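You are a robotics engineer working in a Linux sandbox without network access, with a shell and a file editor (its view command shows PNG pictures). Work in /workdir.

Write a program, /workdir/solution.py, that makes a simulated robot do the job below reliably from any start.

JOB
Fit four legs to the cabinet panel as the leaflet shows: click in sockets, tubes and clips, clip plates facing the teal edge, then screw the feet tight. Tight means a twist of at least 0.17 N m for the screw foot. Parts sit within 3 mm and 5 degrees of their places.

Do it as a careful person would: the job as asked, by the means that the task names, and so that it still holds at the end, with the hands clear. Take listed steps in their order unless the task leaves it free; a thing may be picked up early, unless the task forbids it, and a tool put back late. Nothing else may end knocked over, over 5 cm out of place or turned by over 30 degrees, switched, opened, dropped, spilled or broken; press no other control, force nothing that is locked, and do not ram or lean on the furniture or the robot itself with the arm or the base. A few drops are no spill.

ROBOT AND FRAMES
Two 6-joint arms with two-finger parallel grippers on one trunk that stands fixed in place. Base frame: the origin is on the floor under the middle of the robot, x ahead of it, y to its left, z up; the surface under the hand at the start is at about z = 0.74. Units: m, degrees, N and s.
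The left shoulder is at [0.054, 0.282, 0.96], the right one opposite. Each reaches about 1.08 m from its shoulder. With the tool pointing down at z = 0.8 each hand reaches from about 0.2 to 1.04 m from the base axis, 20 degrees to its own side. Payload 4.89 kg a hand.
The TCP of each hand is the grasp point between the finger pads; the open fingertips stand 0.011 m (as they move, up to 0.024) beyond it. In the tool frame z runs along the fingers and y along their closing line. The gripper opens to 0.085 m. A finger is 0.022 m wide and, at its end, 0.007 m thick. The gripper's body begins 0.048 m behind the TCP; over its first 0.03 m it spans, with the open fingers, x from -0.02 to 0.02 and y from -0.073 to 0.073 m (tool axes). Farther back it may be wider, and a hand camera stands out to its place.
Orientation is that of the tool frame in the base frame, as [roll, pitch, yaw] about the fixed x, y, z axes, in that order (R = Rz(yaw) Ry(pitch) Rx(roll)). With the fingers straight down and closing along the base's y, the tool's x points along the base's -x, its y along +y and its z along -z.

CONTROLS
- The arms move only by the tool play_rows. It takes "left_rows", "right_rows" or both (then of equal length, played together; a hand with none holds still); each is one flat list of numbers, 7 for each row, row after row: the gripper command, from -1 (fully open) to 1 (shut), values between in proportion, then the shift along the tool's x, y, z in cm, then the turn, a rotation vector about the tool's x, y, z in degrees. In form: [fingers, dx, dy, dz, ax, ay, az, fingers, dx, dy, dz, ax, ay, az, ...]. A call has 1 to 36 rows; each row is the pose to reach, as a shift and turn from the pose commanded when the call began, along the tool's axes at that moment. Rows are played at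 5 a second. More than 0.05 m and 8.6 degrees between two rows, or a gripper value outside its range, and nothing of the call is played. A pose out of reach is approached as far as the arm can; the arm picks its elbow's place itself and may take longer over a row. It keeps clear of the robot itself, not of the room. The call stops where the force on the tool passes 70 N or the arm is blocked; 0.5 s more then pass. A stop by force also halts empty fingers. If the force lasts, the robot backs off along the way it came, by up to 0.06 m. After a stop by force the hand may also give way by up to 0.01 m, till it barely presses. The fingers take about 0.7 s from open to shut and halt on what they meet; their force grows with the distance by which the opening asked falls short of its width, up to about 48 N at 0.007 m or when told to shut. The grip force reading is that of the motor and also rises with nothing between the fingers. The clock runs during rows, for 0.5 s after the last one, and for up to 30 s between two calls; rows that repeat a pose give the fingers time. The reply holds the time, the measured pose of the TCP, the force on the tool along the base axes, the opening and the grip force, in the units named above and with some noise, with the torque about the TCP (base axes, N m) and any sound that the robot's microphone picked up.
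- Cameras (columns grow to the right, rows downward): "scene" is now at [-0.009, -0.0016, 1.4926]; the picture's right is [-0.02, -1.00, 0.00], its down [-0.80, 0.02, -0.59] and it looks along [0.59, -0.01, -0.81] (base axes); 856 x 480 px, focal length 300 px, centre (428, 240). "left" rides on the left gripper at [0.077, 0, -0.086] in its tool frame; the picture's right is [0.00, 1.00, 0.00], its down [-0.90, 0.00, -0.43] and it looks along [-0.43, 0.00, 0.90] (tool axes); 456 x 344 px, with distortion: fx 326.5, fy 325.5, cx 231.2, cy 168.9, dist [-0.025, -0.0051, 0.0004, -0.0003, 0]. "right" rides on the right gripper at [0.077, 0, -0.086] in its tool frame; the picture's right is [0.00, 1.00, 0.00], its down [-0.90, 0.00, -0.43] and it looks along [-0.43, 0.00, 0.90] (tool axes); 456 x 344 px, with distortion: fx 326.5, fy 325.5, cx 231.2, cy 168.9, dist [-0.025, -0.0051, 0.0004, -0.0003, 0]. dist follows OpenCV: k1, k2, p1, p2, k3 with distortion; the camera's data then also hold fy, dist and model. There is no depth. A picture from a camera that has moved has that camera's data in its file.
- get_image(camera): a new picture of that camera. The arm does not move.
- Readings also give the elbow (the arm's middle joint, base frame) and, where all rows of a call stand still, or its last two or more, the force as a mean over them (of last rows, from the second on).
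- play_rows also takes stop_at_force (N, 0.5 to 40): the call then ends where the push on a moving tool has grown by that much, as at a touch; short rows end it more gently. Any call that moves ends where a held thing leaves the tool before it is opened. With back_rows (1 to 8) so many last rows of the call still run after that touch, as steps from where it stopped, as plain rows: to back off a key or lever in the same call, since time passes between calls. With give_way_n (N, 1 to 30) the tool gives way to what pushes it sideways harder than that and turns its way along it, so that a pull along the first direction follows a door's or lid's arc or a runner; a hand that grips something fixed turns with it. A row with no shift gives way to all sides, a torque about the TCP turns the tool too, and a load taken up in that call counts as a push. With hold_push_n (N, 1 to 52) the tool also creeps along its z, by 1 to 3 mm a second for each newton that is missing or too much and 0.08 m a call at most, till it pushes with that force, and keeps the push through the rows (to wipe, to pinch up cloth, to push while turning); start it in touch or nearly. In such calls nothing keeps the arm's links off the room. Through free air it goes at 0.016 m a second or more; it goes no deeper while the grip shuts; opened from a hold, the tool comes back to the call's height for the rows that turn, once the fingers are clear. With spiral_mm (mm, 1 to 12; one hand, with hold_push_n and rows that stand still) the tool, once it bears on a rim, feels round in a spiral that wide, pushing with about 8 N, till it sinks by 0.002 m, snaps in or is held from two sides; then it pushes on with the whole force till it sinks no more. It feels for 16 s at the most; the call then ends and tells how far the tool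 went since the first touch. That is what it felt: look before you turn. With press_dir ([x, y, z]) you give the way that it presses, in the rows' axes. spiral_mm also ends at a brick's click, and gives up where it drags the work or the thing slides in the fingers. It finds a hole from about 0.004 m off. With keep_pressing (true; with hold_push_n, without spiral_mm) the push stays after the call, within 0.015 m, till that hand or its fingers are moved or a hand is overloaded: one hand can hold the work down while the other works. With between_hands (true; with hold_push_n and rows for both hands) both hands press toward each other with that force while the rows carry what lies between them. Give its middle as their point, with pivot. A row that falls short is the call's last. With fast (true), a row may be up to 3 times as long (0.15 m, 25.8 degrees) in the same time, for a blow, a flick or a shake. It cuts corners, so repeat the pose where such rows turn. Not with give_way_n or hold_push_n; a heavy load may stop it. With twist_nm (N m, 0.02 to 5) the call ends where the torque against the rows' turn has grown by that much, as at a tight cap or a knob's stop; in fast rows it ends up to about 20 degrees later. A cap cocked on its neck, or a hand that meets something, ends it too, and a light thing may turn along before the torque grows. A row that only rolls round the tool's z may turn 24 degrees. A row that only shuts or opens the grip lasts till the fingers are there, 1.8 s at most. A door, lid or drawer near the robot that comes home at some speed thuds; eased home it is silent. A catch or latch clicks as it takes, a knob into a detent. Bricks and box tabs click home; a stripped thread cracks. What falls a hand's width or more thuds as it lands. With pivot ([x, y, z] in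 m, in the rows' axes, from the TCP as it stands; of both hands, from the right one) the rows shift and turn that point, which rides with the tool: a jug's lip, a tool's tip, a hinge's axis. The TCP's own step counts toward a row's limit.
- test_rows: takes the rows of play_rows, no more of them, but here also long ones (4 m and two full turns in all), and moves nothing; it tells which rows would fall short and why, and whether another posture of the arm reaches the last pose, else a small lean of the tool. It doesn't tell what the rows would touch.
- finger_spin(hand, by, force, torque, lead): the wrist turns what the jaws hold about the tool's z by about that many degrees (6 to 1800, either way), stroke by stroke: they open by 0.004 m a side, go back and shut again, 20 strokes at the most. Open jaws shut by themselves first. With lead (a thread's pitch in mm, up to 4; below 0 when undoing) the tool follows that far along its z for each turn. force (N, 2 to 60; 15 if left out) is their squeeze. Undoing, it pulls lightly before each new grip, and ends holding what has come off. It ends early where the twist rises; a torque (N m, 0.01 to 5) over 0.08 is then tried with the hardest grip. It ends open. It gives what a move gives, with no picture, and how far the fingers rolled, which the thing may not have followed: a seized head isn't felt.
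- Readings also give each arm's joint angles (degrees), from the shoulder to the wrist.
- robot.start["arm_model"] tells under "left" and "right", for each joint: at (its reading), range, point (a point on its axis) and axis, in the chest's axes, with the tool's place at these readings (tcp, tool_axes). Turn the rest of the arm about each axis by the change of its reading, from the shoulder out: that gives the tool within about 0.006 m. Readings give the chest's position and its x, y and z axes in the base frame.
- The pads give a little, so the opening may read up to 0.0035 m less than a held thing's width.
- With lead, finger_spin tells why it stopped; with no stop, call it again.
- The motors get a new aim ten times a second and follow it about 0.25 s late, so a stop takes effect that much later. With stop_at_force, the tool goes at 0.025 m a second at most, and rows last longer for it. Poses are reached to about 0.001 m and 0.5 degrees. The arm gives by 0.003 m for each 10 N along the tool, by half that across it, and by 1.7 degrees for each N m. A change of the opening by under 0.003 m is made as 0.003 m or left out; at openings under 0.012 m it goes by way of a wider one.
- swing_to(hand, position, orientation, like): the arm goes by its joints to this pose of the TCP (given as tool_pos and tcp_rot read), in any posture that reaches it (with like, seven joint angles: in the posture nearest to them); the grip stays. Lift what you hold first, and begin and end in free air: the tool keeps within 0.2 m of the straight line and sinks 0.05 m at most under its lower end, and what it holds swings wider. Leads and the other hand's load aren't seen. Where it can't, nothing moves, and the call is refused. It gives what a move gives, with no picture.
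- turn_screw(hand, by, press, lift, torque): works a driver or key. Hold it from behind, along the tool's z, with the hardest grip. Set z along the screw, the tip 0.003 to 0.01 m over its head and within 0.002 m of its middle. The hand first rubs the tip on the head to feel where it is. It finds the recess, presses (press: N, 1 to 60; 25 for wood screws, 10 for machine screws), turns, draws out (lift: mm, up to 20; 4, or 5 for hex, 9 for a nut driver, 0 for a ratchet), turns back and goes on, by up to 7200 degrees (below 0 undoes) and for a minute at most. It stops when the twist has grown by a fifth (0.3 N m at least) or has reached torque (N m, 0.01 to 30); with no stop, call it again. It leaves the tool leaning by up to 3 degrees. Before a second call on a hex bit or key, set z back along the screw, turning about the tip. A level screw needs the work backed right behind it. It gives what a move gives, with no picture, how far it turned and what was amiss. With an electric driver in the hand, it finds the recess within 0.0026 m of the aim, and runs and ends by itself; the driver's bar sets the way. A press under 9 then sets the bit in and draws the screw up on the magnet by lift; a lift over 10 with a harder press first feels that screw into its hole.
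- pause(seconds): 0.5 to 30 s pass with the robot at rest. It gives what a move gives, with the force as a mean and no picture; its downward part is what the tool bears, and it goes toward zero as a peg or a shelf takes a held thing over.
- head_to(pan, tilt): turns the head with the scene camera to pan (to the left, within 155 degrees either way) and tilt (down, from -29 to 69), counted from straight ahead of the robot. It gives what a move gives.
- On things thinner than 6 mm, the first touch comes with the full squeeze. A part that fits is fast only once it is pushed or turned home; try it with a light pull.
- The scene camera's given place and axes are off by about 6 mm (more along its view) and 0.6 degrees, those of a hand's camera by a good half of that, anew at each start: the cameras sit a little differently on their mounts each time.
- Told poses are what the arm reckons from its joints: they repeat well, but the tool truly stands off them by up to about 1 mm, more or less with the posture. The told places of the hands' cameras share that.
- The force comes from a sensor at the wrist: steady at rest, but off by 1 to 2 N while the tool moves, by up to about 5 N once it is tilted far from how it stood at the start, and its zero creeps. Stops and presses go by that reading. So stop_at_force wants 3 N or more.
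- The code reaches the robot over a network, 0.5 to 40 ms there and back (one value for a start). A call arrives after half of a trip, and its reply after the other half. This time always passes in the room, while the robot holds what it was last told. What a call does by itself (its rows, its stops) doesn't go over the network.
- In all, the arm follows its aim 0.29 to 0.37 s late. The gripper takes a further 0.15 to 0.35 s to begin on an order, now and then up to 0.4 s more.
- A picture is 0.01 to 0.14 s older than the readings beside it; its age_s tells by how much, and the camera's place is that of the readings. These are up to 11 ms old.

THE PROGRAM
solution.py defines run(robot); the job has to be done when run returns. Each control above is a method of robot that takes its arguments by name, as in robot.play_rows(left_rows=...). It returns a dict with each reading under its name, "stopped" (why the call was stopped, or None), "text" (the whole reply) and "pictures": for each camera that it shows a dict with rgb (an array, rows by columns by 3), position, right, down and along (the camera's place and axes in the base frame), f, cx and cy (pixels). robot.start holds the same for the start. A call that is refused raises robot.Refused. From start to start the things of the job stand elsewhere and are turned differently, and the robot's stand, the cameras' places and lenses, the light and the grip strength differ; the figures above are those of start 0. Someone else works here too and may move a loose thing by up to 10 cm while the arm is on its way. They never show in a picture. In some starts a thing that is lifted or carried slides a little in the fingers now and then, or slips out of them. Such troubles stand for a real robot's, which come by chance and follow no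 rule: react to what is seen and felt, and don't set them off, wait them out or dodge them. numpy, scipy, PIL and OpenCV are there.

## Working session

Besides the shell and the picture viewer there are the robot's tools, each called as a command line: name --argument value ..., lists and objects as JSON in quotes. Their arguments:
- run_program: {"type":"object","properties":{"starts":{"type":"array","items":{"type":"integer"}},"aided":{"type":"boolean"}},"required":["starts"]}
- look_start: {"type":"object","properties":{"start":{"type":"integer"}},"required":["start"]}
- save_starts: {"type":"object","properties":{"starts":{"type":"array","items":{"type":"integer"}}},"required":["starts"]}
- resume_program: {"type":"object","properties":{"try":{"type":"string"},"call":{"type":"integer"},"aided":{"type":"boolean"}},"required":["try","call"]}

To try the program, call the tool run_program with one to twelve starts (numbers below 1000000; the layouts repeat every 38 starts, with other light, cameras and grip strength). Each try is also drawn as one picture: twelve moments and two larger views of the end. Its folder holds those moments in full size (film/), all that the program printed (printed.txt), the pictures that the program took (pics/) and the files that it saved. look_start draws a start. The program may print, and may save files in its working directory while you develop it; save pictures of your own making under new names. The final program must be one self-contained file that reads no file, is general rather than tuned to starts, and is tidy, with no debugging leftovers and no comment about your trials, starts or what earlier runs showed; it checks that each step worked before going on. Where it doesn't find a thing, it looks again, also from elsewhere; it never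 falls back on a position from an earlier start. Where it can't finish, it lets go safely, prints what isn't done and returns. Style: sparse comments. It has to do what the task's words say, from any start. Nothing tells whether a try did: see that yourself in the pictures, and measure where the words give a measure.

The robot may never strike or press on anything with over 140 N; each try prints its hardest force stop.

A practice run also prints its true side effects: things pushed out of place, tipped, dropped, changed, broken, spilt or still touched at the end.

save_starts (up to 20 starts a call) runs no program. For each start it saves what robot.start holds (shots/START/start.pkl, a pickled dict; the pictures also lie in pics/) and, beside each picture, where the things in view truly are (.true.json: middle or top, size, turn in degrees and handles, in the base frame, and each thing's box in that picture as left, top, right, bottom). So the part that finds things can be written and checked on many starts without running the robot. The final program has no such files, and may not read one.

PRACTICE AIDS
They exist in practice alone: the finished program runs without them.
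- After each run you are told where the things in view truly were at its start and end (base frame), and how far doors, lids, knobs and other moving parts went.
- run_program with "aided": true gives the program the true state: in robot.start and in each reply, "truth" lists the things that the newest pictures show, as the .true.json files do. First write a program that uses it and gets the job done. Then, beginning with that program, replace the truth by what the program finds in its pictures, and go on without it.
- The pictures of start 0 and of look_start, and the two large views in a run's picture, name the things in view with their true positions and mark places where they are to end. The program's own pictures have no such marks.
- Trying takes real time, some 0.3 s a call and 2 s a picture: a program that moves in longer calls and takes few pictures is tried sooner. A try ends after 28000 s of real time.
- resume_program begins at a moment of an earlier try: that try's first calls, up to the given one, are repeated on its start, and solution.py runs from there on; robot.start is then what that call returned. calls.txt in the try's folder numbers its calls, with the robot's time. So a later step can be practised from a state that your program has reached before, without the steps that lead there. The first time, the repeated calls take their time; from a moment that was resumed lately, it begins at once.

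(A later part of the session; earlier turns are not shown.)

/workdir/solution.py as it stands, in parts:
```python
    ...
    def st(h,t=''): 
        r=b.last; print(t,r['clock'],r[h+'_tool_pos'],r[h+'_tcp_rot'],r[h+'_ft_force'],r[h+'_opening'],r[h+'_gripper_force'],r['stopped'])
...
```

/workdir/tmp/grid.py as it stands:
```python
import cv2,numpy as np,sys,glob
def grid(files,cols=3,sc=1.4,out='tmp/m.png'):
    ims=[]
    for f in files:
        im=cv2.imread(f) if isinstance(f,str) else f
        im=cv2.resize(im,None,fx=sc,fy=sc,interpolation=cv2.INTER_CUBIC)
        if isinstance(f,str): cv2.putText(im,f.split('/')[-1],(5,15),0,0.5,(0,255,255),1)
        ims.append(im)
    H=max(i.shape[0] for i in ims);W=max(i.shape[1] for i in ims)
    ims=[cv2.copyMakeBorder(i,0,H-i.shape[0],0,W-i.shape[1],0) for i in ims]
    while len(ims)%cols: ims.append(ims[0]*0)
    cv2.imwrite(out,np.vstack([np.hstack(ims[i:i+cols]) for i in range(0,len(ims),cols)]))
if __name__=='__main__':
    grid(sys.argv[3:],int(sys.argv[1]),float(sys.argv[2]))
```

View /workdir/tmp/m.png

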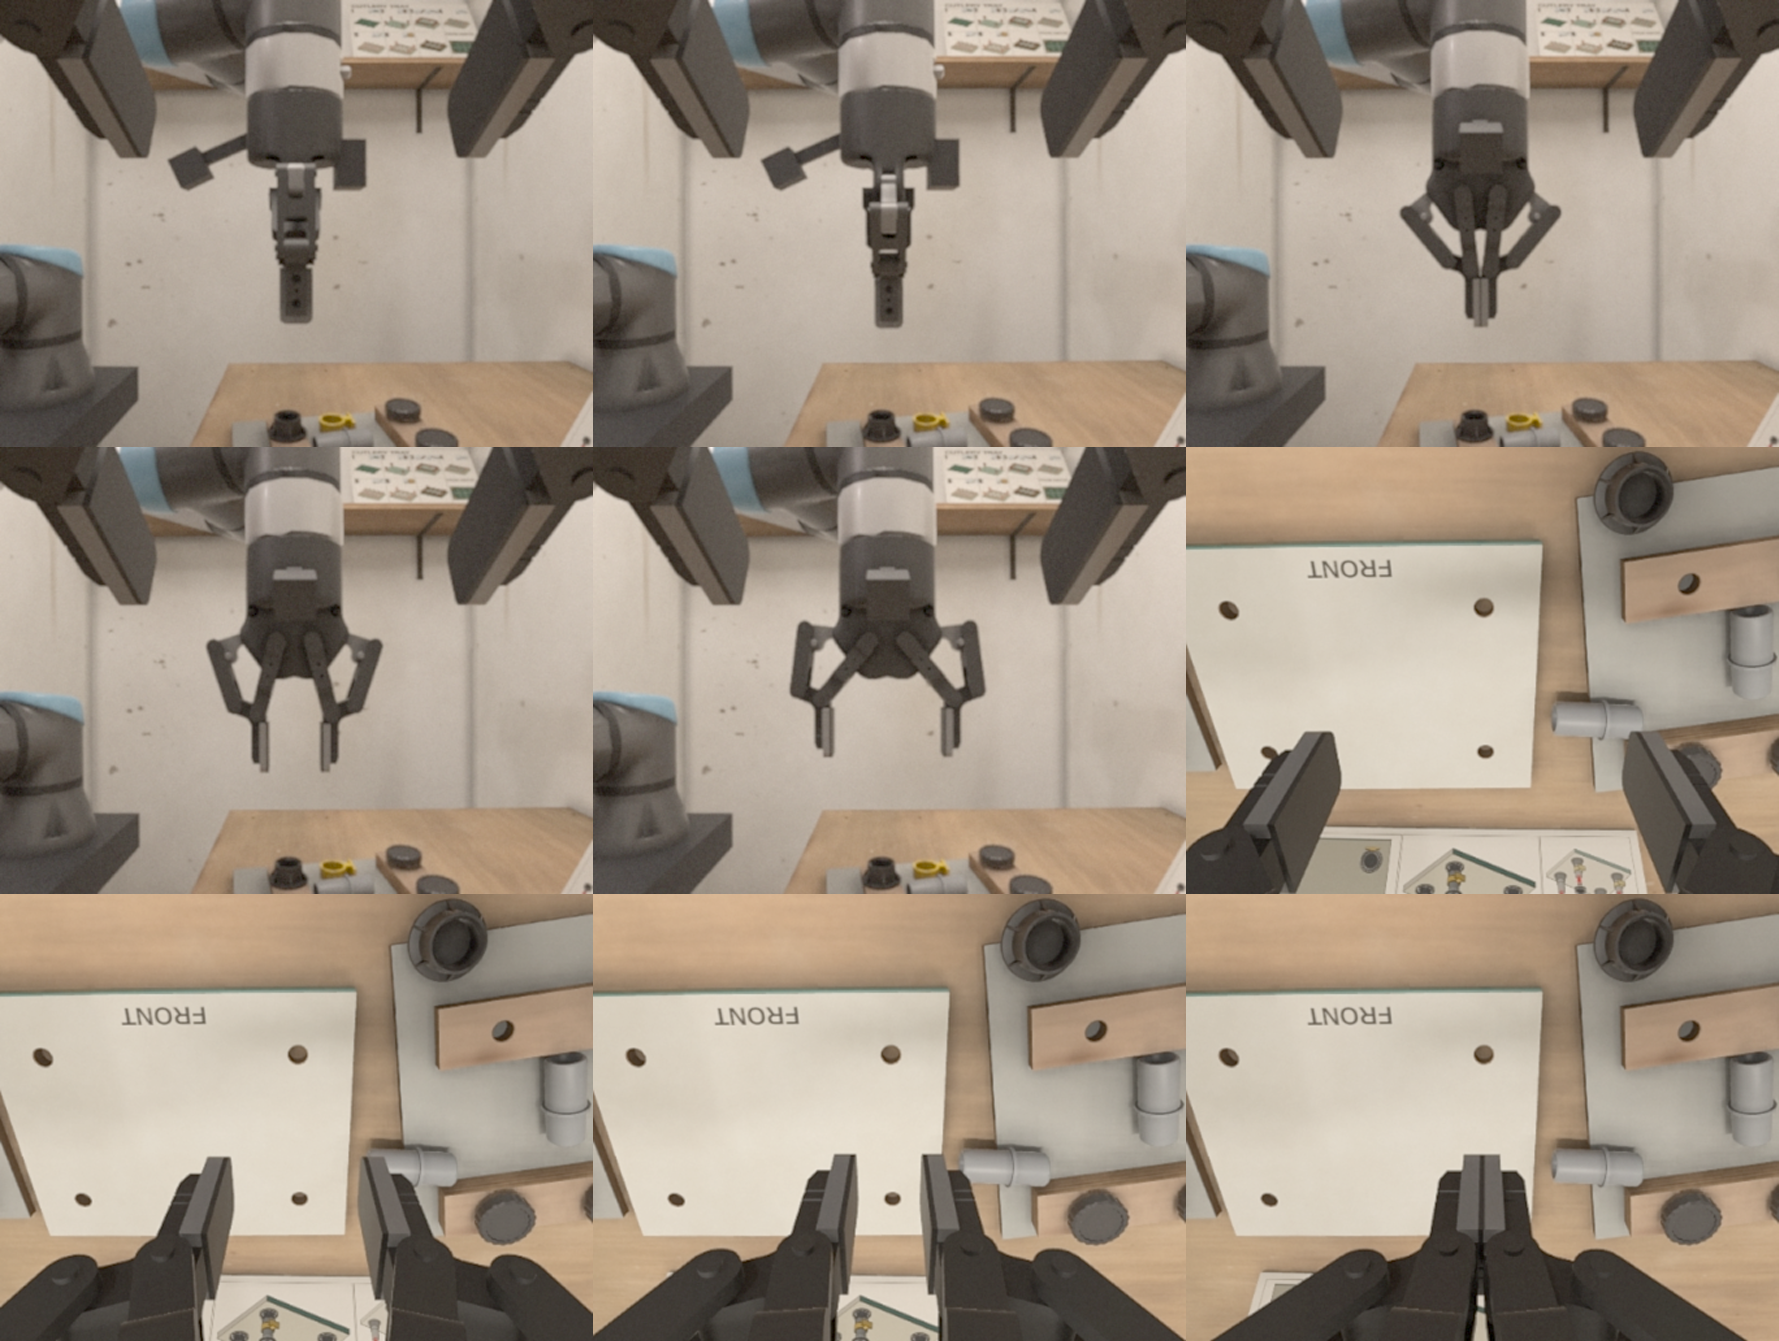

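```bash
cd /workdir; cat > tmp/cam.py <<'E'
import json,cv2,numpy as np
def load(f):
    d=json.load(open(f.replace('.png','.json'))); d={k:(np.array(v) if isinstance(v,list) else v) for k,v in d.items()}
    d['rgb']=cv2.imread(f)[:,:,::-1].copy(); return d
def KD(p): return np.array([[p['f'],0,p['cx']],[0,p.get('fy',p['f']),p['cy']],[0,0,1.]]),np.array(p.get('dist',np.zeros(5)),float)
def ray(p,uv):
    K,D=KD(p); n=cv2.undistortPoints(np.array(uv,float).reshape(-1,1,2),K,D).reshape(-1,2)
    return n[:,:1]*p['right']+n[:,1:]*p['down']+p['along']
def onz(p,uv,z):
    r=ray(p,uv); return p['position']+r*((z-p['position'][2])/r[:,2:])
def proj(p,X):
    K,D=KD(p); Xc=(np.array(X,float).reshape(-1,3)-p['position'])@np.array([p['right'],p['down'],p['along']]).T
    return cv2.projectPoints(Xc,np.zeros(3),np.zeros(3),K,D)[0].reshape(-1,2)
E
python3 - <<'E'
import sys; sys.path.insert(0,'tmp')
from cam import *
p=load('runs/007_start0/pics/025_left.png')
g=cv2.cvtColor(p['rgb'],cv2.COLOR_RGB2GRAY)
m=(g<110).astype('uint8'); n,l,st,c=cv2.connectedComponentsWithStats(m)
for i in range(1,n):
    if 60<st[i,4]<300: print(st[i],onz(p,[c[i]],0.758))
print(onz(p,[[355/1.3,(990-894)/1.3]],0.758))
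E
```

```text
[119  87  13  13  61] [[ 0.44631364 -0.00678962  0.758     ]]
[134  87  12  13  72] [[0.44719027 0.00816703 0.758     ]]
[221 116  16  15 180] [[0.47755394 0.0969222  0.758     ]]
[ 25 119  16  14 172] [[ 0.47981172 -0.109897    0.758     ]]
[224 229  13  10  97] [[0.61960181 0.09821496 0.758     ]]
[ 58 230  13  10  97] [[ 0.62176962 -0.10813236  0.758     ]]
[199 318  16  26 298] [[0.79448332 0.06355529 0.758     ]]
[283 327  10  10  63] [[0.79566538 0.18335267 0.758     ]]
[176 336  15   8 106] [[0.81545764 0.02816737 0.758     ]]
[244 337  15   7  91] [[0.81660534 0.12976287 0.758     ]]
[[0.4272969  0.14043018 0.758     ]]
```

```bash
mkdir -p /workdir/src; cd /workdir; cat > src/a_base.py <<'E'
import cv2
import numpy as np
from scipy import ndimage
from scipy.optimize import least_squares
from scipy.spatial.transform import Rotation

UP = np.array([0.0, 0.0, 1.0])
DOWN = np.diag([-1.0, 1.0, -1.0])
OPEN = 0.085


class Trouble(Exception):
    pass


def unit(v):
    v = np.asarray(v, float)
    return v / np.maximum(np.linalg.norm(v, axis=-1, keepdims=True), 1e-12)


def turn(vector):
    return Rotation.from_rotvec(vector, degrees=True).as_matrix()


def turn_of(matrix):
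    return Rotation.from_matrix(matrix).as_rotvec(degrees=True)


def yawed(angle):
    return turn([0, 0, angle])


def heading(angle):
    return np.array([np.cos(np.radians(angle)), np.sin(np.radians(angle)), 0.0])


def wrap(angle):
    return (angle + 180.0) % 360.0 - 180.0


def angle_between(a, b):
    return float(np.degrees(np.arccos(np.clip(unit(a) @ unit(b), -1, 1))))


def across(axis):
    u = unit(np.cross(axis, UP if abs(axis[2]) < 0.9 else [0.0, 1.0, 0.0]))
    return u, np.cross(axis, u)


def tip_reach(opening):
    """How far the fingertips stand beyond the TCP."""
    return min(0.024, np.sqrt(0.05715 ** 2 - (opening / 2 - 0.005) ** 2) - 0.032)


class Kinematics:
    """Closed-form model of one arm in its elbow-up posture; angles in degrees."""

    def __init__(self, model, chest):
        point, axis = np.array(model["point"]) + chest, np.array(model["axis"])
        self.base, self.sign = point[0], np.sign(axis[0, 2])
        flat = point - np.outer((point - self.base) @ axis[1], axis[1])
        self.upper = np.linalg.norm(flat[3] - flat[1])
        self.fore = np.linalg.norm(flat[4] - flat[3])
        self.offset = (point[5] - self.base) @ axis[1]
        self.wrist = abs((point[6] - point[5]) @ axis[5])
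        self.tool = abs((np.array(model["tcp"]) + chest - point[5]) @ axis[6])
        self.limits = np.delete(np.array(model["range"]), 2, axis=0)
        self.limits[4] = 12.0, 168.0

    def inverse(self, p, R):
        """Joint angles for poses, and the least distance to a joint's limit."""
        p, R = np.reshape(p, (-1, 3)), np.reshape(R, (-1, 3, 3))
        z = R[:, :, 2]
        w = p - self.tool * z - self.base
        far = np.maximum(np.hypot(w[:, 0], w[:, 1]), abs(self.offset) + 1e-6)
        pan = np.arctan2(w[:, 1], w[:, 0]) - np.arcsin(self.offset / far)
        out = np.stack([np.cos(pan), np.sin(pan), 0 * pan], 1)
        side = np.cross(UP, out)
        a = unit(np.cross(z, side))
        r, h = ((w - self.wrist * a) * out).sum(1), (w - self.wrist * a)[:, 2]
        cos = (r * r + h * h - self.upper ** 2 - self.fore ** 2) / (2 * self.upper * self.fore)
        elbow = np.arccos(np.clip(cos, -1, 1))
        lift = np.arctan2(r, h) - np.arctan2(self.fore * np.sin(elbow), self.upper + self.fore * np.cos(elbow))
        pitch = np.arctan2(-a[:, 2], (a * out).sum(1))
        swing = np.arccos(np.clip(self.sign * (z * side).sum(1), -1, 1))
        roll = np.arctan2((np.cross(-a, R[:, :, 0]) * z).sum(1), (-a * R[:, :, 0]).sum(1))
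        q = np.degrees(np.stack([self.sign * pan, lift, elbow, lift + elbow - pitch, swing, self.sign * roll], 1))
        return q, np.minimum(q - self.limits[:, 0], self.limits[:, 1] - q).min(1)

    def forward(self, q):
        """Tool poses and the joints' places (shoulder, elbow, wrists) for joint angles."""
        pan, lift, elbow, bend, swing, roll = np.radians(np.reshape(q, (-1, 6))).T[:, :, None]
        out = np.hstack([np.cos(pan), self.sign * np.sin(pan), 0 * pan])
        side = np.cross(UP, out)
        ray = lambda t: np.sin(t) * out + np.cos(t) * UP
        knee = self.base + self.upper * ray(lift)
        first = knee + self.fore * ray(lift + elbow)
        second = first + self.offset * side
        a = ray(lift + elbow - bend + np.pi / 2)
        third = second + self.wrist * a
        z = self.sign * np.cos(swing) * side + np.sin(swing) * np.cross(side, a)
        x = -np.cos(roll) * a - self.sign * np.sin(roll) * np.cross(z, a)
        return third + self.tool * z, np.stack([x, np.cross(z, x), z], 2), np.stack([knee, first, second, third], 1)


class View:
    """A picture with the place of its camera."""

    def __init__(self, picture, position, axes):
        self.rgb = picture["rgb"]
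        self.focal = np.array([picture["f"], picture.get("fy", picture["f"])])
        self.centre = np.array([picture["cx"], picture["cy"]])
        self.dist = np.array(picture.get("dist", np.zeros(5)), float)
        self.position, self.axes = position, axes
        self.size = np.array(self.rgb.shape[1::-1])

    def project(self, points):
        c = (np.asarray(points) - self.position) @ self.axes
        n = np.clip(c[..., :2] / np.maximum(c[..., 2:], 1e-3), -1.8, 1.8)
        k1, k2, p1, p2, k3 = self.dist
        x, y = n[..., 0], n[..., 1]
        r = np.minimum(x * x + y * y, 1.5)
        gain = 1 + r * (k1 + r * (k2 + r * k3))
        bent = np.stack([x * gain + 2 * p1 * x * y + p2 * (r + 2 * x * x),
                         y * gain + 2 * p2 * x * y + p1 * (r + 2 * y * y)], -1)
        return bent * self.focal + self.centre

    def rays(self, pixels):
        n = ((np.asarray(pixels, float) - self.centre) / self.focal).reshape(-1, 1, 2)
        n = cv2.undistortPoints(n, np.eye(3), self.dist).reshape(-1, 2)
        return np.c_[n, np.ones(len(n))] @ self.axes.T

    def on_level(self, pixels, z):
        rays = self.rays(pixels)
        return self.position + rays * (z - self.position[2]) / np.minimum(rays[:, 2:], -1e-3)

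    def inside(self, pixels, margin=2):
        return ((pixels >= margin) & (pixels <= self.size - 1 - margin)).all(-1)


def camera_axes(picture):
    axes = np.array([picture["right"], picture["down"], picture["along"]], float).T
    return Rotation.from_matrix(axes).as_matrix()
E
python3 - <<'E'
import sys,pickle; sys.path.insert(0,'src')
from a_base import *
for s in (0,1,5):
  S=pickle.load(open(f'shots/{s}/start.pkl','rb'))
  for h in ('left','right'):
    K=Kinematics(S['arm_model'][h],np.array(S['chest position']))
    R=Rotation.from_euler('xyz',S[h+'_tcp_rot'],degrees=True).as_matrix()
    q,m=K.inverse(S[h+'_tool_pos'],R); print(q.round(1),S[h+'_joint angles'],K.upper,K.fore,K.offset,K.wrist,K.tool)
    p,R2,j=K.forward(q); print(abs(p-S[h+'_tool_pos']).max(),abs(R2-R).max())
R=Rotation.from_euler('xyz',[179.8, 64.7, -90.4],degrees=True).as_matrix()
q,m=K.inverse([0.4497, -0.1191, 1.0826],R);print(q,[-7.8, -10.5, 0.0, 125.4, 99.1, 26.4, -107.3]); p,R2,j=K.forward(q);print(p,abs(R2-R).max())
E
```

```text
[[  2.5   9.6  90.5 100.1  90.    2.5]] [2.5, 9.6, 0.0, 90.5, 100.1, 90.0, 2.5] 0.4249866022337132 0.39202336603540905 -0.13399658999999997 0.09996413999999999 0.24202827999999998
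2.220446049250313e-16 2.220446049250313e-16
[[ 5.8 10.3 86.9 97.2 90.   5.8]] [5.9, 10.3, 0.0, 86.8, 97.1, 90.0, 5.8] 0.4250552030125774 0.3919686073072306 0.13397256 0.09998351999999994 0.24204831
1.1102230246251565e-16 5.532574614981843e-17
[[  9.   19.6  89.8 109.5  90.    9.1]] [9.0, 19.6, 0.0, 89.7, 109.5, 90.0, 9.1] 0.4250018879430039 0.39200476941735096 -0.13401628 0.10000798999999998 0.2420279399999999
1.1102230246251565e-16 3.0704605524789486e-16
[[ -1.2   1.3 111.5 112.8  90.   -1.3]] [-1.3, 1.2, 0.0, 111.5, 112.8, 90.0, -1.3] 0.42500085941456467 0.3919884304466393 0.13401712000000002 0.10008797999999997 0.2420409600000001
5.551115123125783e-17 1.1102230246251565e-16
[[ 1.   5.5 94.5 99.9 89.9  1.1]] [1.0, 5.5, 0.0, 94.4, 99.9, 89.9, 1.1] 0.4249638914938437 0.39205472693774124 -0.13400511999999998 0.10006660000000003 0.24205312999999998
5.551115123125783e-17 3.5993479247445337e-16
[[ 15.    6.4  94.7 101.   90.   15. ]] [15.0, 6.3, 0.0, 94.7, 101.0, 90.0, 15.0] 0.42500419526146416 0.39197752290482313 0.13397198999999993 0.10001682000000003 0.24197294
1.1102230246251565e-16 2.220446049250313e-16
[[  -7.73889752  -10.51390931  125.39862075   99.33107817   26.3337984
  -107.15823874]] [-7.8, -10.5, 0.0, 125.4, 99.1, 26.4, -107.3]
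[[ 0.4497 -0.1191  1.0826]] 4.638216893892988e-16
```

```bash
cd /workdir; cat > exp_lib.py <<'E'
import sys,time,pickle
sys.path.insert(0,'/workdir/src')
from a_base import *
class Arm:
    def __init__(s,rig,name):
        s.rig,s.name,s.w=rig,name,OPEN
        st=rig.robot.start
        s.kin=Kinematics(st['arm_model'][name],np.array(st['chest position']))
    def rd(s,k): return s.rig.state[s.name+'_'+k]
    @property
    def p(s): return np.array(s.rd('tool_pos'))
    @property
    def R(s): return Rotation.from_euler('xyz',s.rd('tcp_rot'),degrees=True).as_matrix()
    def follow(s,poses,**o):
        poses=list(poses)
        while poses:
            p0,R0=s.p,s.R; rows=[]
            while poses and len(rows)<36*7:
                p,R=poses[0]; w=turn_of(R0.T@R)
                if rows and np.linalg.norm(w)>165: break
                rows+=[1-2*s.w/OPEN,*(R0.T@(p-p0)*100),*w]; poses.pop(0)
            r=s.rig.call('play_rows',**{s.name+'_rows':[float(x) for x in rows]},**o)
            if r['stopped']: break
        return r
    def line(s,p,R=None,step=0.04,hold=0,**o):
        p=np.array(p,float);p0,R0=s.p,s.R; R=R0 if R is None else R; w=turn_of(R0.T@R)
        n=int(max(np.linalg.norm(p-p0)/step,np.linalg.norm(w)/8))+1
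        return s.follow([(p0+(p-p0)*t,R0@turn(w*t)) for t in list(np.arange(1,n+1)/n)+[1]*hold],**o)
    def swing(s,p,R):
        q0=s.kin.inverse(s.p,s.R)[0][0]; q1,m=s.kin.inverse(p,R); q1=q1[0]
        assert m[0]>0,(q1,m)
        n=2
        while True:
            P,RR,_=s.kin.forward(q0+np.linspace(0,1,n+1)[:,None]*(q1-q0))
            if np.linalg.norm(np.diff(P,axis=0),axis=1).max()<0.045 and np.linalg.norm(turn_of(RR[1:]@RR[:-1].transpose(0,2,1)),axis=1).max()<8: break
            n+=1
        return s.follow(zip(P[1:],RR[1:]))
    def grip(s,w,n=1):
        s.w=w; return s.follow([(s.p,s.R)]*n)
    def pic(s): return s.rig.robot.get_image(camera=s.name)['pictures'][s.name]
    def campose(s,tgt,al,dist,up):
        al=unit(al); dn=np.array(up,float); dn=unit(dn-al*(dn@al))
        C=unit(np.array([[0,1,0],[-0.902,0,-0.431],[-0.431,0,0.902]]))
        R=np.array([np.cross(dn,al),dn,al]).T@C
        return np.array(tgt)-al*dist-R@np.array([0.077,0,-0.086]),R
    def st(s,t=''):
        r=s.rig.state
        extra=[l for l in r['text'].split('\n') if not l.startswith(('left_','right_','chest','head','clock','left joints','right joints'))]
        print(t,r['clock'],s.rd('tool_pos'),s.rd('tcp_rot'),'F',s.rd('ft_force'),'T',s.rd('wrist_torque'),'w',s.rd('opening'),s.rd('gripper_force'),'|',r['stopped'],'|',extra)
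class Rig:
    def __init__(s,robot):
        s.robot=robot; s.state=robot.start; s.L=Arm(s,'left'); s.R=Arm(s,'right')
    def call(s,n,**k):
        s.state=getattr(s.robot,n)(**k); return s.state
E
cat > solution.py <<'E'
import sys
sys.path.insert(0,'/workdir')
from exp_lib import *
def run(robot):
    t0=time.time()
    g=Rig(robot); L,R=g.L,g.R
    def show(A,B,dz):
        sg=1 if A is L else -1
        P=np.array([0.45,0.0,1.0])
        A.swing(P,DOWN); A.pic()
        B.swing(*B.campose(P-[0,0,dz],[0,sg,0],0.17,[0,0,1])); B.st('view'); B.pic()
        A.line(P,yawed(90*sg)@DOWN); B.pic()
        A.line(P,DOWN)
        B.swing([0.45,-0.35*sg,1.05],DOWN)
    def take(A,xy,z,w):
        A.w=w; A.swing([*xy,z+0.1],DOWN); A.line([*xy,z],hold=1); A.st('down'); A.grip(0); A.st('grip'); A.line([*xy,z+0.12]); A.st('up')
    def put(A,xy,z,push=30):
        A.swing([*xy,z+0.08],DOWN); A.line([*xy,z+0.003],hold=1); A.pic(); A.st('over')
        A.line([*xy,z-0.03],stop_at_force=5); A.st('touch')
        A.follow([(A.p,A.R)]*10,hold_push_n=push,spiral_mm=4); A.st('spiral')
        g.call('pause',seconds=0.5); A.st('pause')
    H=np.array([0.549,-0.005])+yawed(1)[:2,:2]@[-0.071,0.104]
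    take(L,[0.441,0.359],0.8035,0.06)
    show(L,R,0.03)
    put(L,H,0.8035-0.754+0.758)
    L.line(L.p+[0,0,0.003],step=0.001); L.st('pull')
    L.grip(0.06); L.line(L.p+[0,0,0.1]); L.pic()
    L.swing([0.45,0.35,1.05],DOWN)
    take(R,[0.528,-0.292],0.828,0.06)
    show(R,L,0.04)
    put(R,H,0.828-0.752+0.79)
    R.line(R.p+[0,0,0.003],step=0.001); R.st('pull')
    R.grip(0.06); R.line(R.p+[0,0,0.1]); R.pic()
    R.swing([0.45,-0.35,1.05],DOWN)
    take(L,[0.625,0.287],0.803,0.075)
    show(L,R,0.03)
    print(time.time()-t0)
E
```

```text
(no output)
```

run_program --starts '[0]'

```text
start 0: the program ran to its end; ended at 130 s after 58 calls; force stops 1, the hardest at 80 N; side effects: lg foot0 is still touched; lg socket2 is still touched; picture: runs/008_start0/film.png
truly, at the start (base frame, m): cabinet bottom panel middle [0.549, -0.005, 0.749], turned -89.0 degrees; leg socket middle [0.391, 0.206, 0.771], turned -111.0 degrees; leg tube middle [0.58, 0.2, 0.77], turned 38.0 degrees; screw foot middle [0.625, 0.287, 0.775], turned -81.0 degrees; plinth clip middle [0.512, 0.399, 0.761], turned 99.0 degrees; leg socket middle [0.36, -0.361, 0.759], turned -160.0 degrees; leg tube middle [0.493, -0.235, 0.77], turned 38.0 degrees; screw foot middle [0.538, -0.46, 0.758], turned 93.0 degrees; plinth clip middle [0.53, -0.357, 0.761], turned 54.0 degrees; leg socket middle [0.441, 0.359, 0.773], turned -81.0 degrees; leg tube middle [0.513, 0.323, 0.77], turned 92.0 degrees; screw foot middle [0.609, 0.386, 0.775], turned -81.0 degrees; leg socket middle [0.446, -0.36, 0.773], turned -88.0 degrees; leg tube middle [0.528, -0.292, 0.79], turned -88.0 degrees; screw foot middle [0.739, -0.36, 0.761], turned 10.0 degrees; parts board middle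 [0.518, 0.321, 0.758], turned -81.0 degrees
truly, at the end (base frame, m): cabinet bottom panel middle [0.544, 0.006, 0.749], turned -91.0 degrees; leg socket middle [0.391, 0.206, 0.771], turned -111.0 degrees; leg tube middle [0.591, 0.199, 0.77], turned -3.0 degrees; screw foot middle [0.47, 0.003, 0.965], turned -76.0 degrees; plinth clip middle [0.512, 0.399, 0.761], turned 99.0 degrees; leg socket middle [0.36, -0.361, 0.759], turned -160.0 degrees; leg tube middle [0.497, -0.236, 0.77], turned -14.0 degrees; screw foot middle [0.538, -0.46, 0.758], turned 93.0 degrees; plinth clip middle [0.53, -0.357, 0.761], turned 54.0 degrees; leg socket middle [0.441, -0.049, 0.994], turned 11.0 degrees; leg tube middle [0.513, 0.326, 0.77], turned 105.0 degrees; screw foot middle [0.609, 0.386, 0.775], turned -81.0 degrees; leg socket middle [0.446, -0.36, 0.773], turned -88.0 degrees; leg tube middle [0.392, 0.007, 0.764], turned 129.0 degrees; screw foot middle [0.739, -0.36, 0.761], turned 10.0 degrees; parts board middle [0.514, -0.308, 0.758], turned -88.0 degrees
n the tool changed by as much as was asked; the commanded pose now lies on the row's line, as far along as the tool got"]
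spiral 32.9 [0.48, 0.0991, 0.7964] [179.7, 0.6, 179.7] F [-2.0, -0.9, 0.1] T [0.06, 0.05, -0.01] w 0.0396 44.7 | stopped in row 10 (left hand): it sank and bears again, or is held from two sides; the commanded pose is now the measured one | ['the left tool went since the first touch: [0.0033, 0.0016, -0.0115]', 'heard: snap', 'stopped in row 10 (left hand): it sank and bears again, or is held from two sides; the commanded pose is now the measured one']
pause 33.9 [0.48, 0.0992, 0.7964] [179.7, 0.6, 179.7] F [-2.4, -0.3, -1.6] T [0.02, 0.04, -0.01] w 0.0396 45.2 | None | []
pull 35.3 [0.4806, 0.0994, 0.7979] [179.6, 0.7, 179.6] F [0.1, -0.4, -5.1] T [0.05, 0.03, -0.04] w 0.0396 45.3 | None | []
down 43.8 [0.5287, -0.2919, 0.8279] [-180.0, -0.1, 179.9] F [-0.1, 0.5, 0.4] T [-0.06, -0.03, 0.01] w 0.0604 0.1 | None | []
grip 45.2 [0.5287, -0.292, 0.828] [-180.0, -0.1, 179.9] F [-0.1, 0.7, 0.5] T [-0.04, 0.0, 0.01] w 0.0296 48.0 | None | []
up 46.6 [0.5274, -0.2921, 0.948] [-180.0, -0.1, 179.9] F [0.1, 0.8, -0.7] T [-0.09, 0.0, -0.02] w 0.0296 48.2 | None | []
view 52.3 [0.4498, 0.0596, 0.9926] [179.8, 64.4, 90.0] F [1.1, -0.1, -0.2] T [0.06, 0.12, -0.15] w 0.0608 0.1 | None | []
over 64.3 [0.476, 0.0978, 0.8695] [179.8, 0.0, -179.7] F [-0.2, -0.2, 0.2] T [0.04, -0.03, 0.01] w 0.0 32.2 | None | []
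touch 66.3 [0.476, 0.0981, 0.8357] [179.8, 0.0, -179.7] F [0.1, -0.3, 0.3] T [0.06, 0.0, 0.0] w 0.0 32.7 | None | []
spiral 88.1 [0.4771, 0.0944, 0.7866] [179.8, 0.4, -179.8] F [6.9, -0.4, 8.9] T [0.0, -0.04, 0.02] w 0.0 38.1 | None | ['the right tool went since the first touch: [0.0006, -0.0042, -0.0012]']
pause 89.2 [0.4771, 0.0945, 0.7866] [179.8, 0.4, -179.8] F [6.6, -0.2, 9.2] T [-0.01, -0.05, 0.02] w 0.0 37.8 | None | []
pull 90.6 [0.4761, 0.0946, 0.7868] [179.8, 0.2, -179.7] F [4.1, 1.0, 3.3] T [0.0, -0.06, 0.02] w 0.0 32.6 | None | []
down 105.6 [0.6248, 0.287, 0.8031] [179.8, -0.1, -179.8] F [0.4, 0.6, 0.6] T [-0.08, 0.04, 0.01] w 0.0756 0.0 | None | []
grip 107.6 [0.6249, 0.287, 0.8031] [179.8, -0.1, -179.8] F [0.2, 0.3, 0.4] T [-0.02, 0.03, 0.01] w 0.0512 47.7 | None | []
up 108.8 [0.6253, 0.2873, 0.9233] [179.8, -0.1, -179.8] F [0.0, 0.1, -0.4] T [0.0, -0.01, -0.01] w 0.0512 47.8 | None | []
view 117.1 [0.4547, -0.0691, 1.0004] [179.8, 64.0, -91.3] F [17.6, -32.3, -10.8] T [-0.14, 0.17, -0.4] w 0.0072 0.1 | None | []
139.77019572257996
```

```bash
cd /workdir; head -7 runs/008_start0/printed.txt | cut -c1-260; python3 - <<'E'
import sys,glob,cv2
sys.path.insert(0,'tmp')
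from grid import grid
fs=[f for f in sorted(glob.glob('runs/008_start0/pics/*.png')) if '000_' not in f and 'scene' not in f]
print([f[-13:] for f in fs])
g=lambda f:(255*(cv2.imread(f)/255.)**0.6).astype('uint8')
grid([g(f) for f in fs][:12],4,1.05)
E
```

```text
down 3.5 [0.4411, 0.3594, 0.804] [-180.0, 0.0, 180.0] F [-0.2, 0.2, 0.9] T [-0.03, -0.03, 0.01] w 0.0604 0.0 | None | []
grip 5.7 [0.4411, 0.3595, 0.8042] [-180.0, 0.1, 180.0] F [-0.4, 0.4, 0.5] T [-0.05, -0.06, 0.0] w 0.0404 47.5 | None | []
up 6.9 [0.4415, 0.3583, 0.9233] [-180.0, 0.0, 180.0] F [-0.4, 0.4, -1.0] T [-0.05, -0.07, -0.02] w 0.0404 47.6 | None | []
view 13.3 [0.4496, -0.0595, 1.0032] [180.0, 64.4, -90.1] F [1.2, -0.6, -0.3] T [0.05, 0.05, 0.18] w 0.0852 0.0 | None | []
over 25.7 [0.4756, 0.0978, 0.8102] [-180.0, -0.2, 179.7] F [0.0, -0.1, -0.1] T [0.03, -0.01, 0.01] w 0.0396 45.6 | None | []
touch 26.8 [0.4765, 0.0976, 0.8078] [-180.0, -0.2, 179.7] F [-0.1, 0.7, 0.0] T [-0.1, -0.04, 0.01] w 0.0396 45.4 | stopped in row 1 (left hand): the force on the tool changed by as much as was asked; the commanded pose now lies on the row's line, as far along 
spiral 32.9 [0.48, 0.0991, 0.7964] [179.7, 0.6, 179.7] F [-2.0, -0.9, 0.1] T [0.06, 0.05, -0.01] w 0.0396 44.7 | stopped in row 10 (left hand): it sank and bears again, or is held from two sides; the commanded pose is now the measured one | ['the left tool wen
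['/007_left.png', '010_right.png', '012_right.png', '/019_left.png', '/028_left.png', '037_right.png', '/039_left.png', '/042_left.png', '048_right.png', '057_right.png', '/066_left.png', '069_right.png', '071_right.png']
```

View /workdir/tmp/m.png

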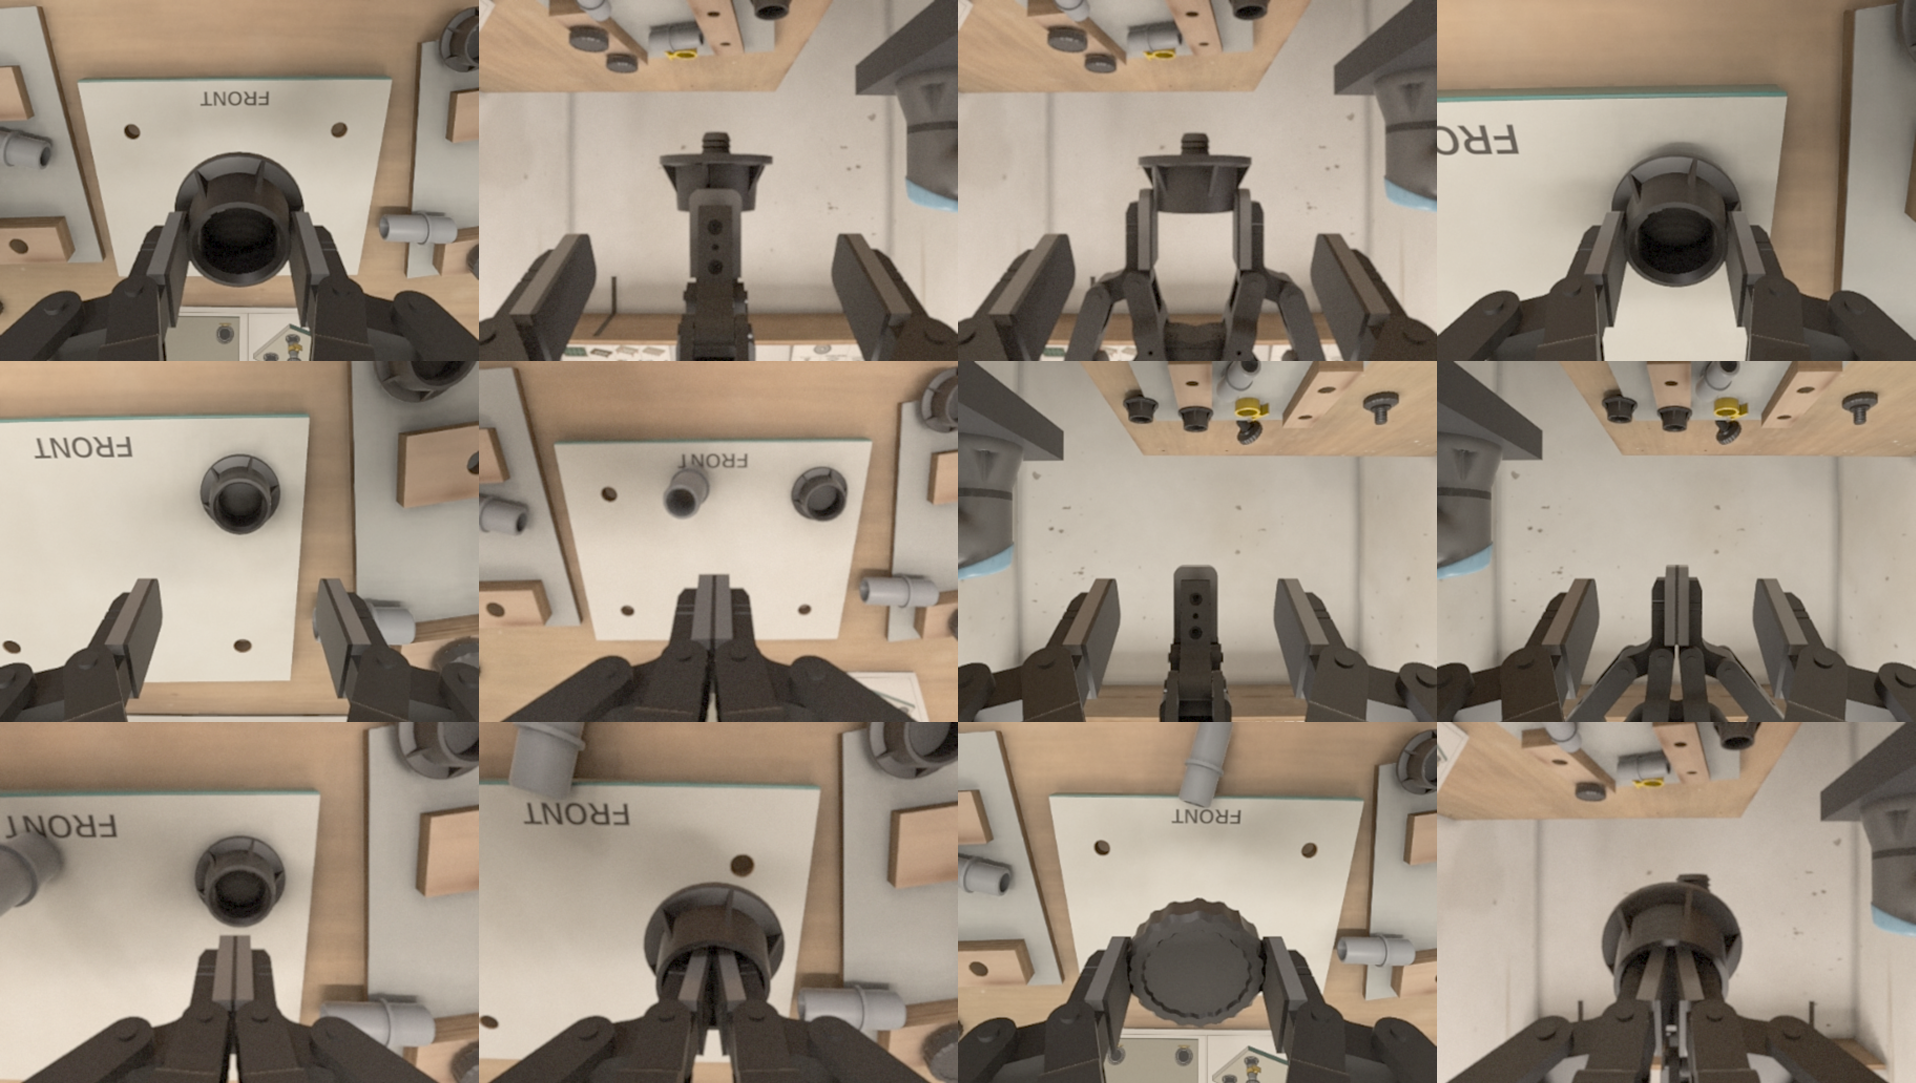

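```bash
cd /workdir; cat > solution.py <<'E'
import sys
sys.path.insert(0,'/workdir')
from exp_lib import *
def run(robot):
    t0=time.time()
    g=Rig(robot); L,R=g.L,g.R
    def show(A,B,dz):
        sg=1 if A is L else -1
        P=np.array([0.45,0.0,1.0])
        A.swing(P,DOWN); A.st('shown'); A.pic()
        if A.rd('opening')<0.005: return False
        B.swing(*B.campose(P-[0,0,dz],[0,sg,0],0.17,[0,0,1])); B.pic()
        A.line(P,yawed(90*sg)@DOWN); B.pic()
        A.line(P,DOWN)
        B.swing([0.45,-0.35*sg,1.05],DOWN)
        return A.rd('opening')>0.005
    def take(A,xy,z,w):
        A.w=w; A.swing([*xy,z+0.1],DOWN); A.line([*xy,z],hold=1); A.grip(0); A.st('grip'); A.line([*xy,z+0.12])
    def put(A,xy,z,push=30):
        A.swing([*xy,z+0.08],DOWN); A.line([*xy,z+0.006],hold=1); A.pic(); A.st('over')
        assert A.rd('opening')>0.005
        A.line([*xy,z-0.04],stop_at_force=5); A.st('touch')
        A.follow([(A.p,A.R)]*10,hold_push_n=push,spiral_mm=4); A.st('spiral')
    H=np.array([0.475,0.05])+[-0.07,0.105]
    take(L,[0.405,0.42],0.8035,0.06) if 0 else None
    take(R,[0.405,-0.32],0.8035,0.06)
    H=np.array([0.475,0.05])+[-0.07,-0.105]
    put(R,H,0.8035-0.754+0.758)
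    R.grip(0.06); R.line(R.p+[0,0,0.1]); R.pic()
    take(R,[0.49,-0.255],0.833,0.06)
    show(R,L,0.04)
    put(R,H,0.833-0.752+0.784)
    R.line(R.p+[0,0,0.003],step=0.001); R.st('pull')
    R.grip(0.06); R.line(R.p+[0,0,0.1]); R.pic()
    take(R,[0.489,-0.345],0.7785,0.06)
    show(R,L,0.02)
    put(R,H,0.7785-0.752+0.84)
    R.line(R.p+[0,0,0.003],step=0.001); R.st('pull')
    R.grip(0.06); R.line(R.p+[0,0,0.1]); R.pic()
    R.swing([0.45,-0.35,1.05],DOWN)
    take(L,[0.575,0.42],0.805,0.075)
    show(L,R,0.03)
    put(L,H,0.805-0.754+0.84,10)
    for i in range(3):
        g.call('finger_spin',hand='left',by=720,force=15,torque=0.2,lead=2); L.st('spin')
    L.line(L.p+[0,0,0.1]); L.pic()
    L.swing([0.45,0.35,1.05],DOWN)
    R.swing(*R.campose([*H,0.82],[0,1,-0.4],0.22,[0,0,1])); R.pic()
    print(time.time()-t0)
E
```

```text
(no output)
```

run_program --starts '[6]'

```text
start 6: the program ran to its end; ended at 193 s after 80 calls; force stops 0; side effects: none; picture: runs/009_start6/film.png
truly, at the start (base frame, m): cabinet bottom panel middle [0.475, 0.05, 0.749], turned -90.0 degrees; leg socket middle [0.608, 0.512, 0.759], turned -117.0 degrees; leg tube middle [0.47, 0.286, 0.77], turned 170.0 degrees; screw foot middle [0.605, 0.255, 0.773], turned -87.0 degrees; plinth clip middle [0.489, 0.445, 0.761], turned -90.0 degrees; leg socket middle [0.345, -0.146, 0.771], turned 174.0 degrees; leg tube middle [0.672, -0.318, 0.758], turned -3.0 degrees; screw foot middle [0.601, -0.151, 0.773], turned -19.0 degrees; plinth clip middle [0.489, -0.345, 0.761], turned -90.0 degrees; leg socket middle [0.384, 0.523, 0.766], turned -117.0 degrees; leg tube middle [0.478, 0.376, 0.77], turned 41.0 degrees; screw foot middle [0.575, 0.42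, 0.775], turned -90.0 degrees; leg socket middle [0.405, -0.32, 0.773], turned -90.0 degrees; leg tube middle [0.49, -0.255, 0.79], turned -90.0 degrees; screw foot middle [0.588, -0.389, 0.773], turned 37.0 degrees; parts board middle [0.475, 0.37, 0.758], turned -90.0 degrees
truly, at the end (base frame, m): cabinet bottom panel middle [0.474, 0.048, 0.749], turned -91.0 degrees; leg socket middle [0.608, 0.512, 0.759], turned -117.0 degrees; leg tube middle [0.47, 0.286, 0.77], turned 100.0 degrees; screw foot middle [0.605, 0.255, 0.773], turned -87.0 degrees; plinth clip middle [0.489, 0.445, 0.761], turned -90.0 degrees; leg socket middle [0.345, -0.146, 0.771], turned 174.0 degrees; leg tube middle [0.672, -0.318, 0.758], turned -3.0 degrees; screw foot middle [0.601, -0.151, 0.773], turned -19.0 degrees; plinth clip middle [0.406, -0.052, 0.807], turned 157.0 degrees; leg socket middle [0.384, 0.523, 0.766], turned -117.0 degrees; leg tube middle [0.476, 0.379, 0.77], turned 130.0 degrees; screw foot middle [0.404, -0.057, 0.847], turned 73.0 degrees; leg socket middle [0.404, -0.057, 0.766], turned -87.0 degrees; leg tube middle [0.404, -0.057, 0.802], turned -177.0 degrees; screw foot middle [0.588, -0.389, 0.773], turned 37.0 degrees; parts board middle [0.475, -0.27, 0.758], turned -90.0 degrees
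line, as far along as the tool got | ["stopped in row 1 (right hand): the force on the tool changed by as much as was asked; the commanded pose now lies on the row's line, as far along as the tool got"]
spiral 121.1 [0.4052, -0.057, 0.8666] [179.5, 0.1, -179.9] F [0.8, 2.8, 7.0] T [0.1, 0.07, -0.02] w 0.0388 50.3 | None | ['the right tool went since the first touch: [-0.0006, -0.0028, -0.0025]']
pull 122.5 [0.405, -0.0583, 0.8672] [179.8, 0.0, -179.9] F [0.2, 1.3, 2.0] T [-0.04, 0.05, -0.01] w 0.0388 50.1 | None | []
grip 132.3 [0.576, 0.4208, 0.805] [-179.8, 0.0, 180.0] F [0.8, 0.6, 1.0] T [-0.1, 0.1, 0.02] w 0.052 50.1 | None | []
shown 136.5 [0.4478, -0.0009, 0.998] [179.8, 0.0, -179.9] F [-0.6, 1.5, -0.3] T [-0.21, -0.09, 0.02] w 0.052 50.2 | None | []
over 151.6 [0.4048, -0.0546, 0.8965] [-179.7, 0.1, 179.8] F [0.3, 0.4, -0.2] T [-0.04, 0.05, 0.0] w 0.052 50.7 | None | []
touch 152.9 [0.4048, -0.0549, 0.8879] [-179.7, 0.1, 179.8] F [0.4, -0.1, 2.2] T [0.04, 0.08, 0.0] w 0.052 50.3 | stopped in row 1 (left hand): the force on the tool changed by as much as was asked; the commanded pose now lies on the row's line, as far along as the tool got | ["stopped in row 1 (left hand): the force on the tool changed by as much as was asked; the commanded pose now lies on the row's line, as far along as the tool got"]
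spiral 158.4 [0.4078, -0.0545, 0.8879] [-179.6, -0.2, 179.8] F [0.6, 0.8, 0.4] T [-0.1, 0.09, 0.02] w 0.052 50.1 | stopped in row 10 (left hand): it sank and bears again, or is held from two sides; the commanded pose is now the measured one | ['the left tool went since the first touch: [0.0027, 0.0005, 0.0]', 'heard: snap', 'stopped in row 10 (left hand): it sank and bears again, or is held from two sides; the commanded pose is now the measured one']
spin 180.9 [0.4085, -0.0526, 0.892] [-179.9, -0.2, 169.9] F [0.1, 0.7, -0.4] T [-0.11, -0.01, -0.01] w 0.0 40.5 | the grip shut on nothing | ['fingers rolled: 190.0', 'strokes: 2', 'stopped: the grip shut on nothing']
spin 183.0 [0.4085, -0.0526, 0.892] [-179.9, -0.2, 169.9] F [-0.1, 0.8, -0.4] T [-0.12, -0.03, -0.01] w 0.0 40.4 | the jaws are shut, and hold nothing | ['fingers rolled: 0.0', 'strokes: 0', 'stopped: the jaws are shut, and hold nothing']
spin 185.1 [0.4085, -0.0526, 0.892] [-179.9, -0.2, 169.9] F [-0.2, 1.0, -0.3] T [-0.14, -0.03, -0.01] w 0.0 40.8 | the jaws are shut, and hold nothing | ['fingers rolled: 0.0', 'strokes: 0', 'stopped: the jaws are shut, and hold nothing']
231.3759322166443
```

```bash
cd /workdir; grep -v -e '^grip' -e '^over' runs/009_start6/printed.txt | head -12 | sed -e 's/stopped in row [0-9]* ([a-z]* hand): //g' -e 's/; the commanded pose[^|]*|/ |/' -e "s/[\"']the force on.*//" -e "s/, 'it sank.*//" | cut -c1-260; python3 - <<'E'
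import sys,glob,cv2
sys.path.insert(0,'tmp')
from grid import grid
fs=[f for f in sorted(glob.glob('runs/009_start6/pics/*.png')) if '000_' not in f and 'scene' not in f]
print([f[-13:] for f in fs])
g=lambda f:(255*(cv2.imread(f)[40:,70:390]/255.)**0.6).astype('uint8')
grid([g(f) for f in fs],6,1.0)
E
```

```text
touch 11.5 [0.4056, -0.0553, 0.8031] [180.0, 0.0, 180.0] F [0.4, 1.8, -5.5] T [-0.14, 0.0, 0.03] w 0.0408 49.7 | the force on the tool changed by as much as was asked | [
spiral 28.7 [0.4063, -0.0551, 0.7986] [179.7, 0.7, 179.1] F [4.3, 2.8, 7.5] T [-0.07, -0.17, 0.08] w 0.0408 49.8 | None | ['the right tool went since the first touch: [0.0004, 0.0, -0.0034]']
shown 39.5 [0.4494, -0.0002, 0.9997] [-179.8, 0.1, 179.9] F [-0.3, 0.3, -0.6] T [-0.03, -0.04, 0.0] w 0.0296 50.7 | None | []
touch 56.5 [0.405, -0.0552, 0.8493] [179.9, -0.1, -179.9] F [0.3, 0.3, -0.4] T [-0.05, 0.04, 0.0] w 0.0296 50.6 | the force on the tool changed by as much as was asked | [
spiral 73.8 [0.4058, -0.055, 0.8464] [180.0, 0.0, 179.4] F [-1.6, -0.3, 6.5] T [-0.17, 0.1, 0.0] w 0.0296 50.7 | None | ['the right tool went since the first touch: [0.0005, 0.0001, -0.0023]']
pull 75.2 [0.406, -0.0549, 0.8464] [180.0, 0.0, 179.9] F [-0.3, 0.4, -0.2] T [-0.07, -0.04, -0.02] w 0.0296 50.6 | None | []
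shown 87.5 [0.4492, -0.0, 1.0] [180.0, -0.1, -179.9] F [0.2, 0.4, 0.1] T [-0.07, 0.03, -0.01] w 0.0388 49.8 | None | []
touch 103.9 [0.4055, -0.0544, 0.8689] [-179.9, 0.0, -179.9] F [0.1, -0.4, 0.5] T [0.05, 0.0, 0.0] w 0.0388 50.1 | the force on the tool changed by as much as was asked | [
spiral 121.1 [0.4052, -0.057, 0.8666] [179.5, 0.1, -179.9] F [0.8, 2.8, 7.0] T [0.1, 0.07, -0.02] w 0.0388 50.3 | None | ['the right tool went since the first touch: [-0.0006, -0.0028, -0.0025]']
pull 122.5 [0.405, -0.0583, 0.8672] [179.8, 0.0, -179.9] F [0.2, 1.3, 2.0] T [-0.04, 0.05, -0.01] w 0.0388 50.1 | None | []
shown 136.5 [0.4478, -0.0009, 0.998] [179.8, 0.0, -179.9] F [-0.6, 1.5, -0.3] T [-0.21, -0.09, 0.02] w 0.052 50.2 | None | []
touch 152.9 [0.4048, -0.0549, 0.8879] [-179.7, 0.1, 179.8] F [0.4, -0.1, 2.2] T [0.04, 0.08, 0.0] w 0.052 50.3 | the force on the tool changed by as much as was asked | [
['008_right.png', '015_right.png', '022_right.png', '/025_left.png', '/027_left.png', '034_right.png', '041_right.png', '049_right.png', '/051_left.png', '/054_left.png', '060_right.png', '067_right.png', '/076_left.png', '078_right.png', '080_right.png', '/086_left.png', '/095_left.png', '099_right.png']
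```

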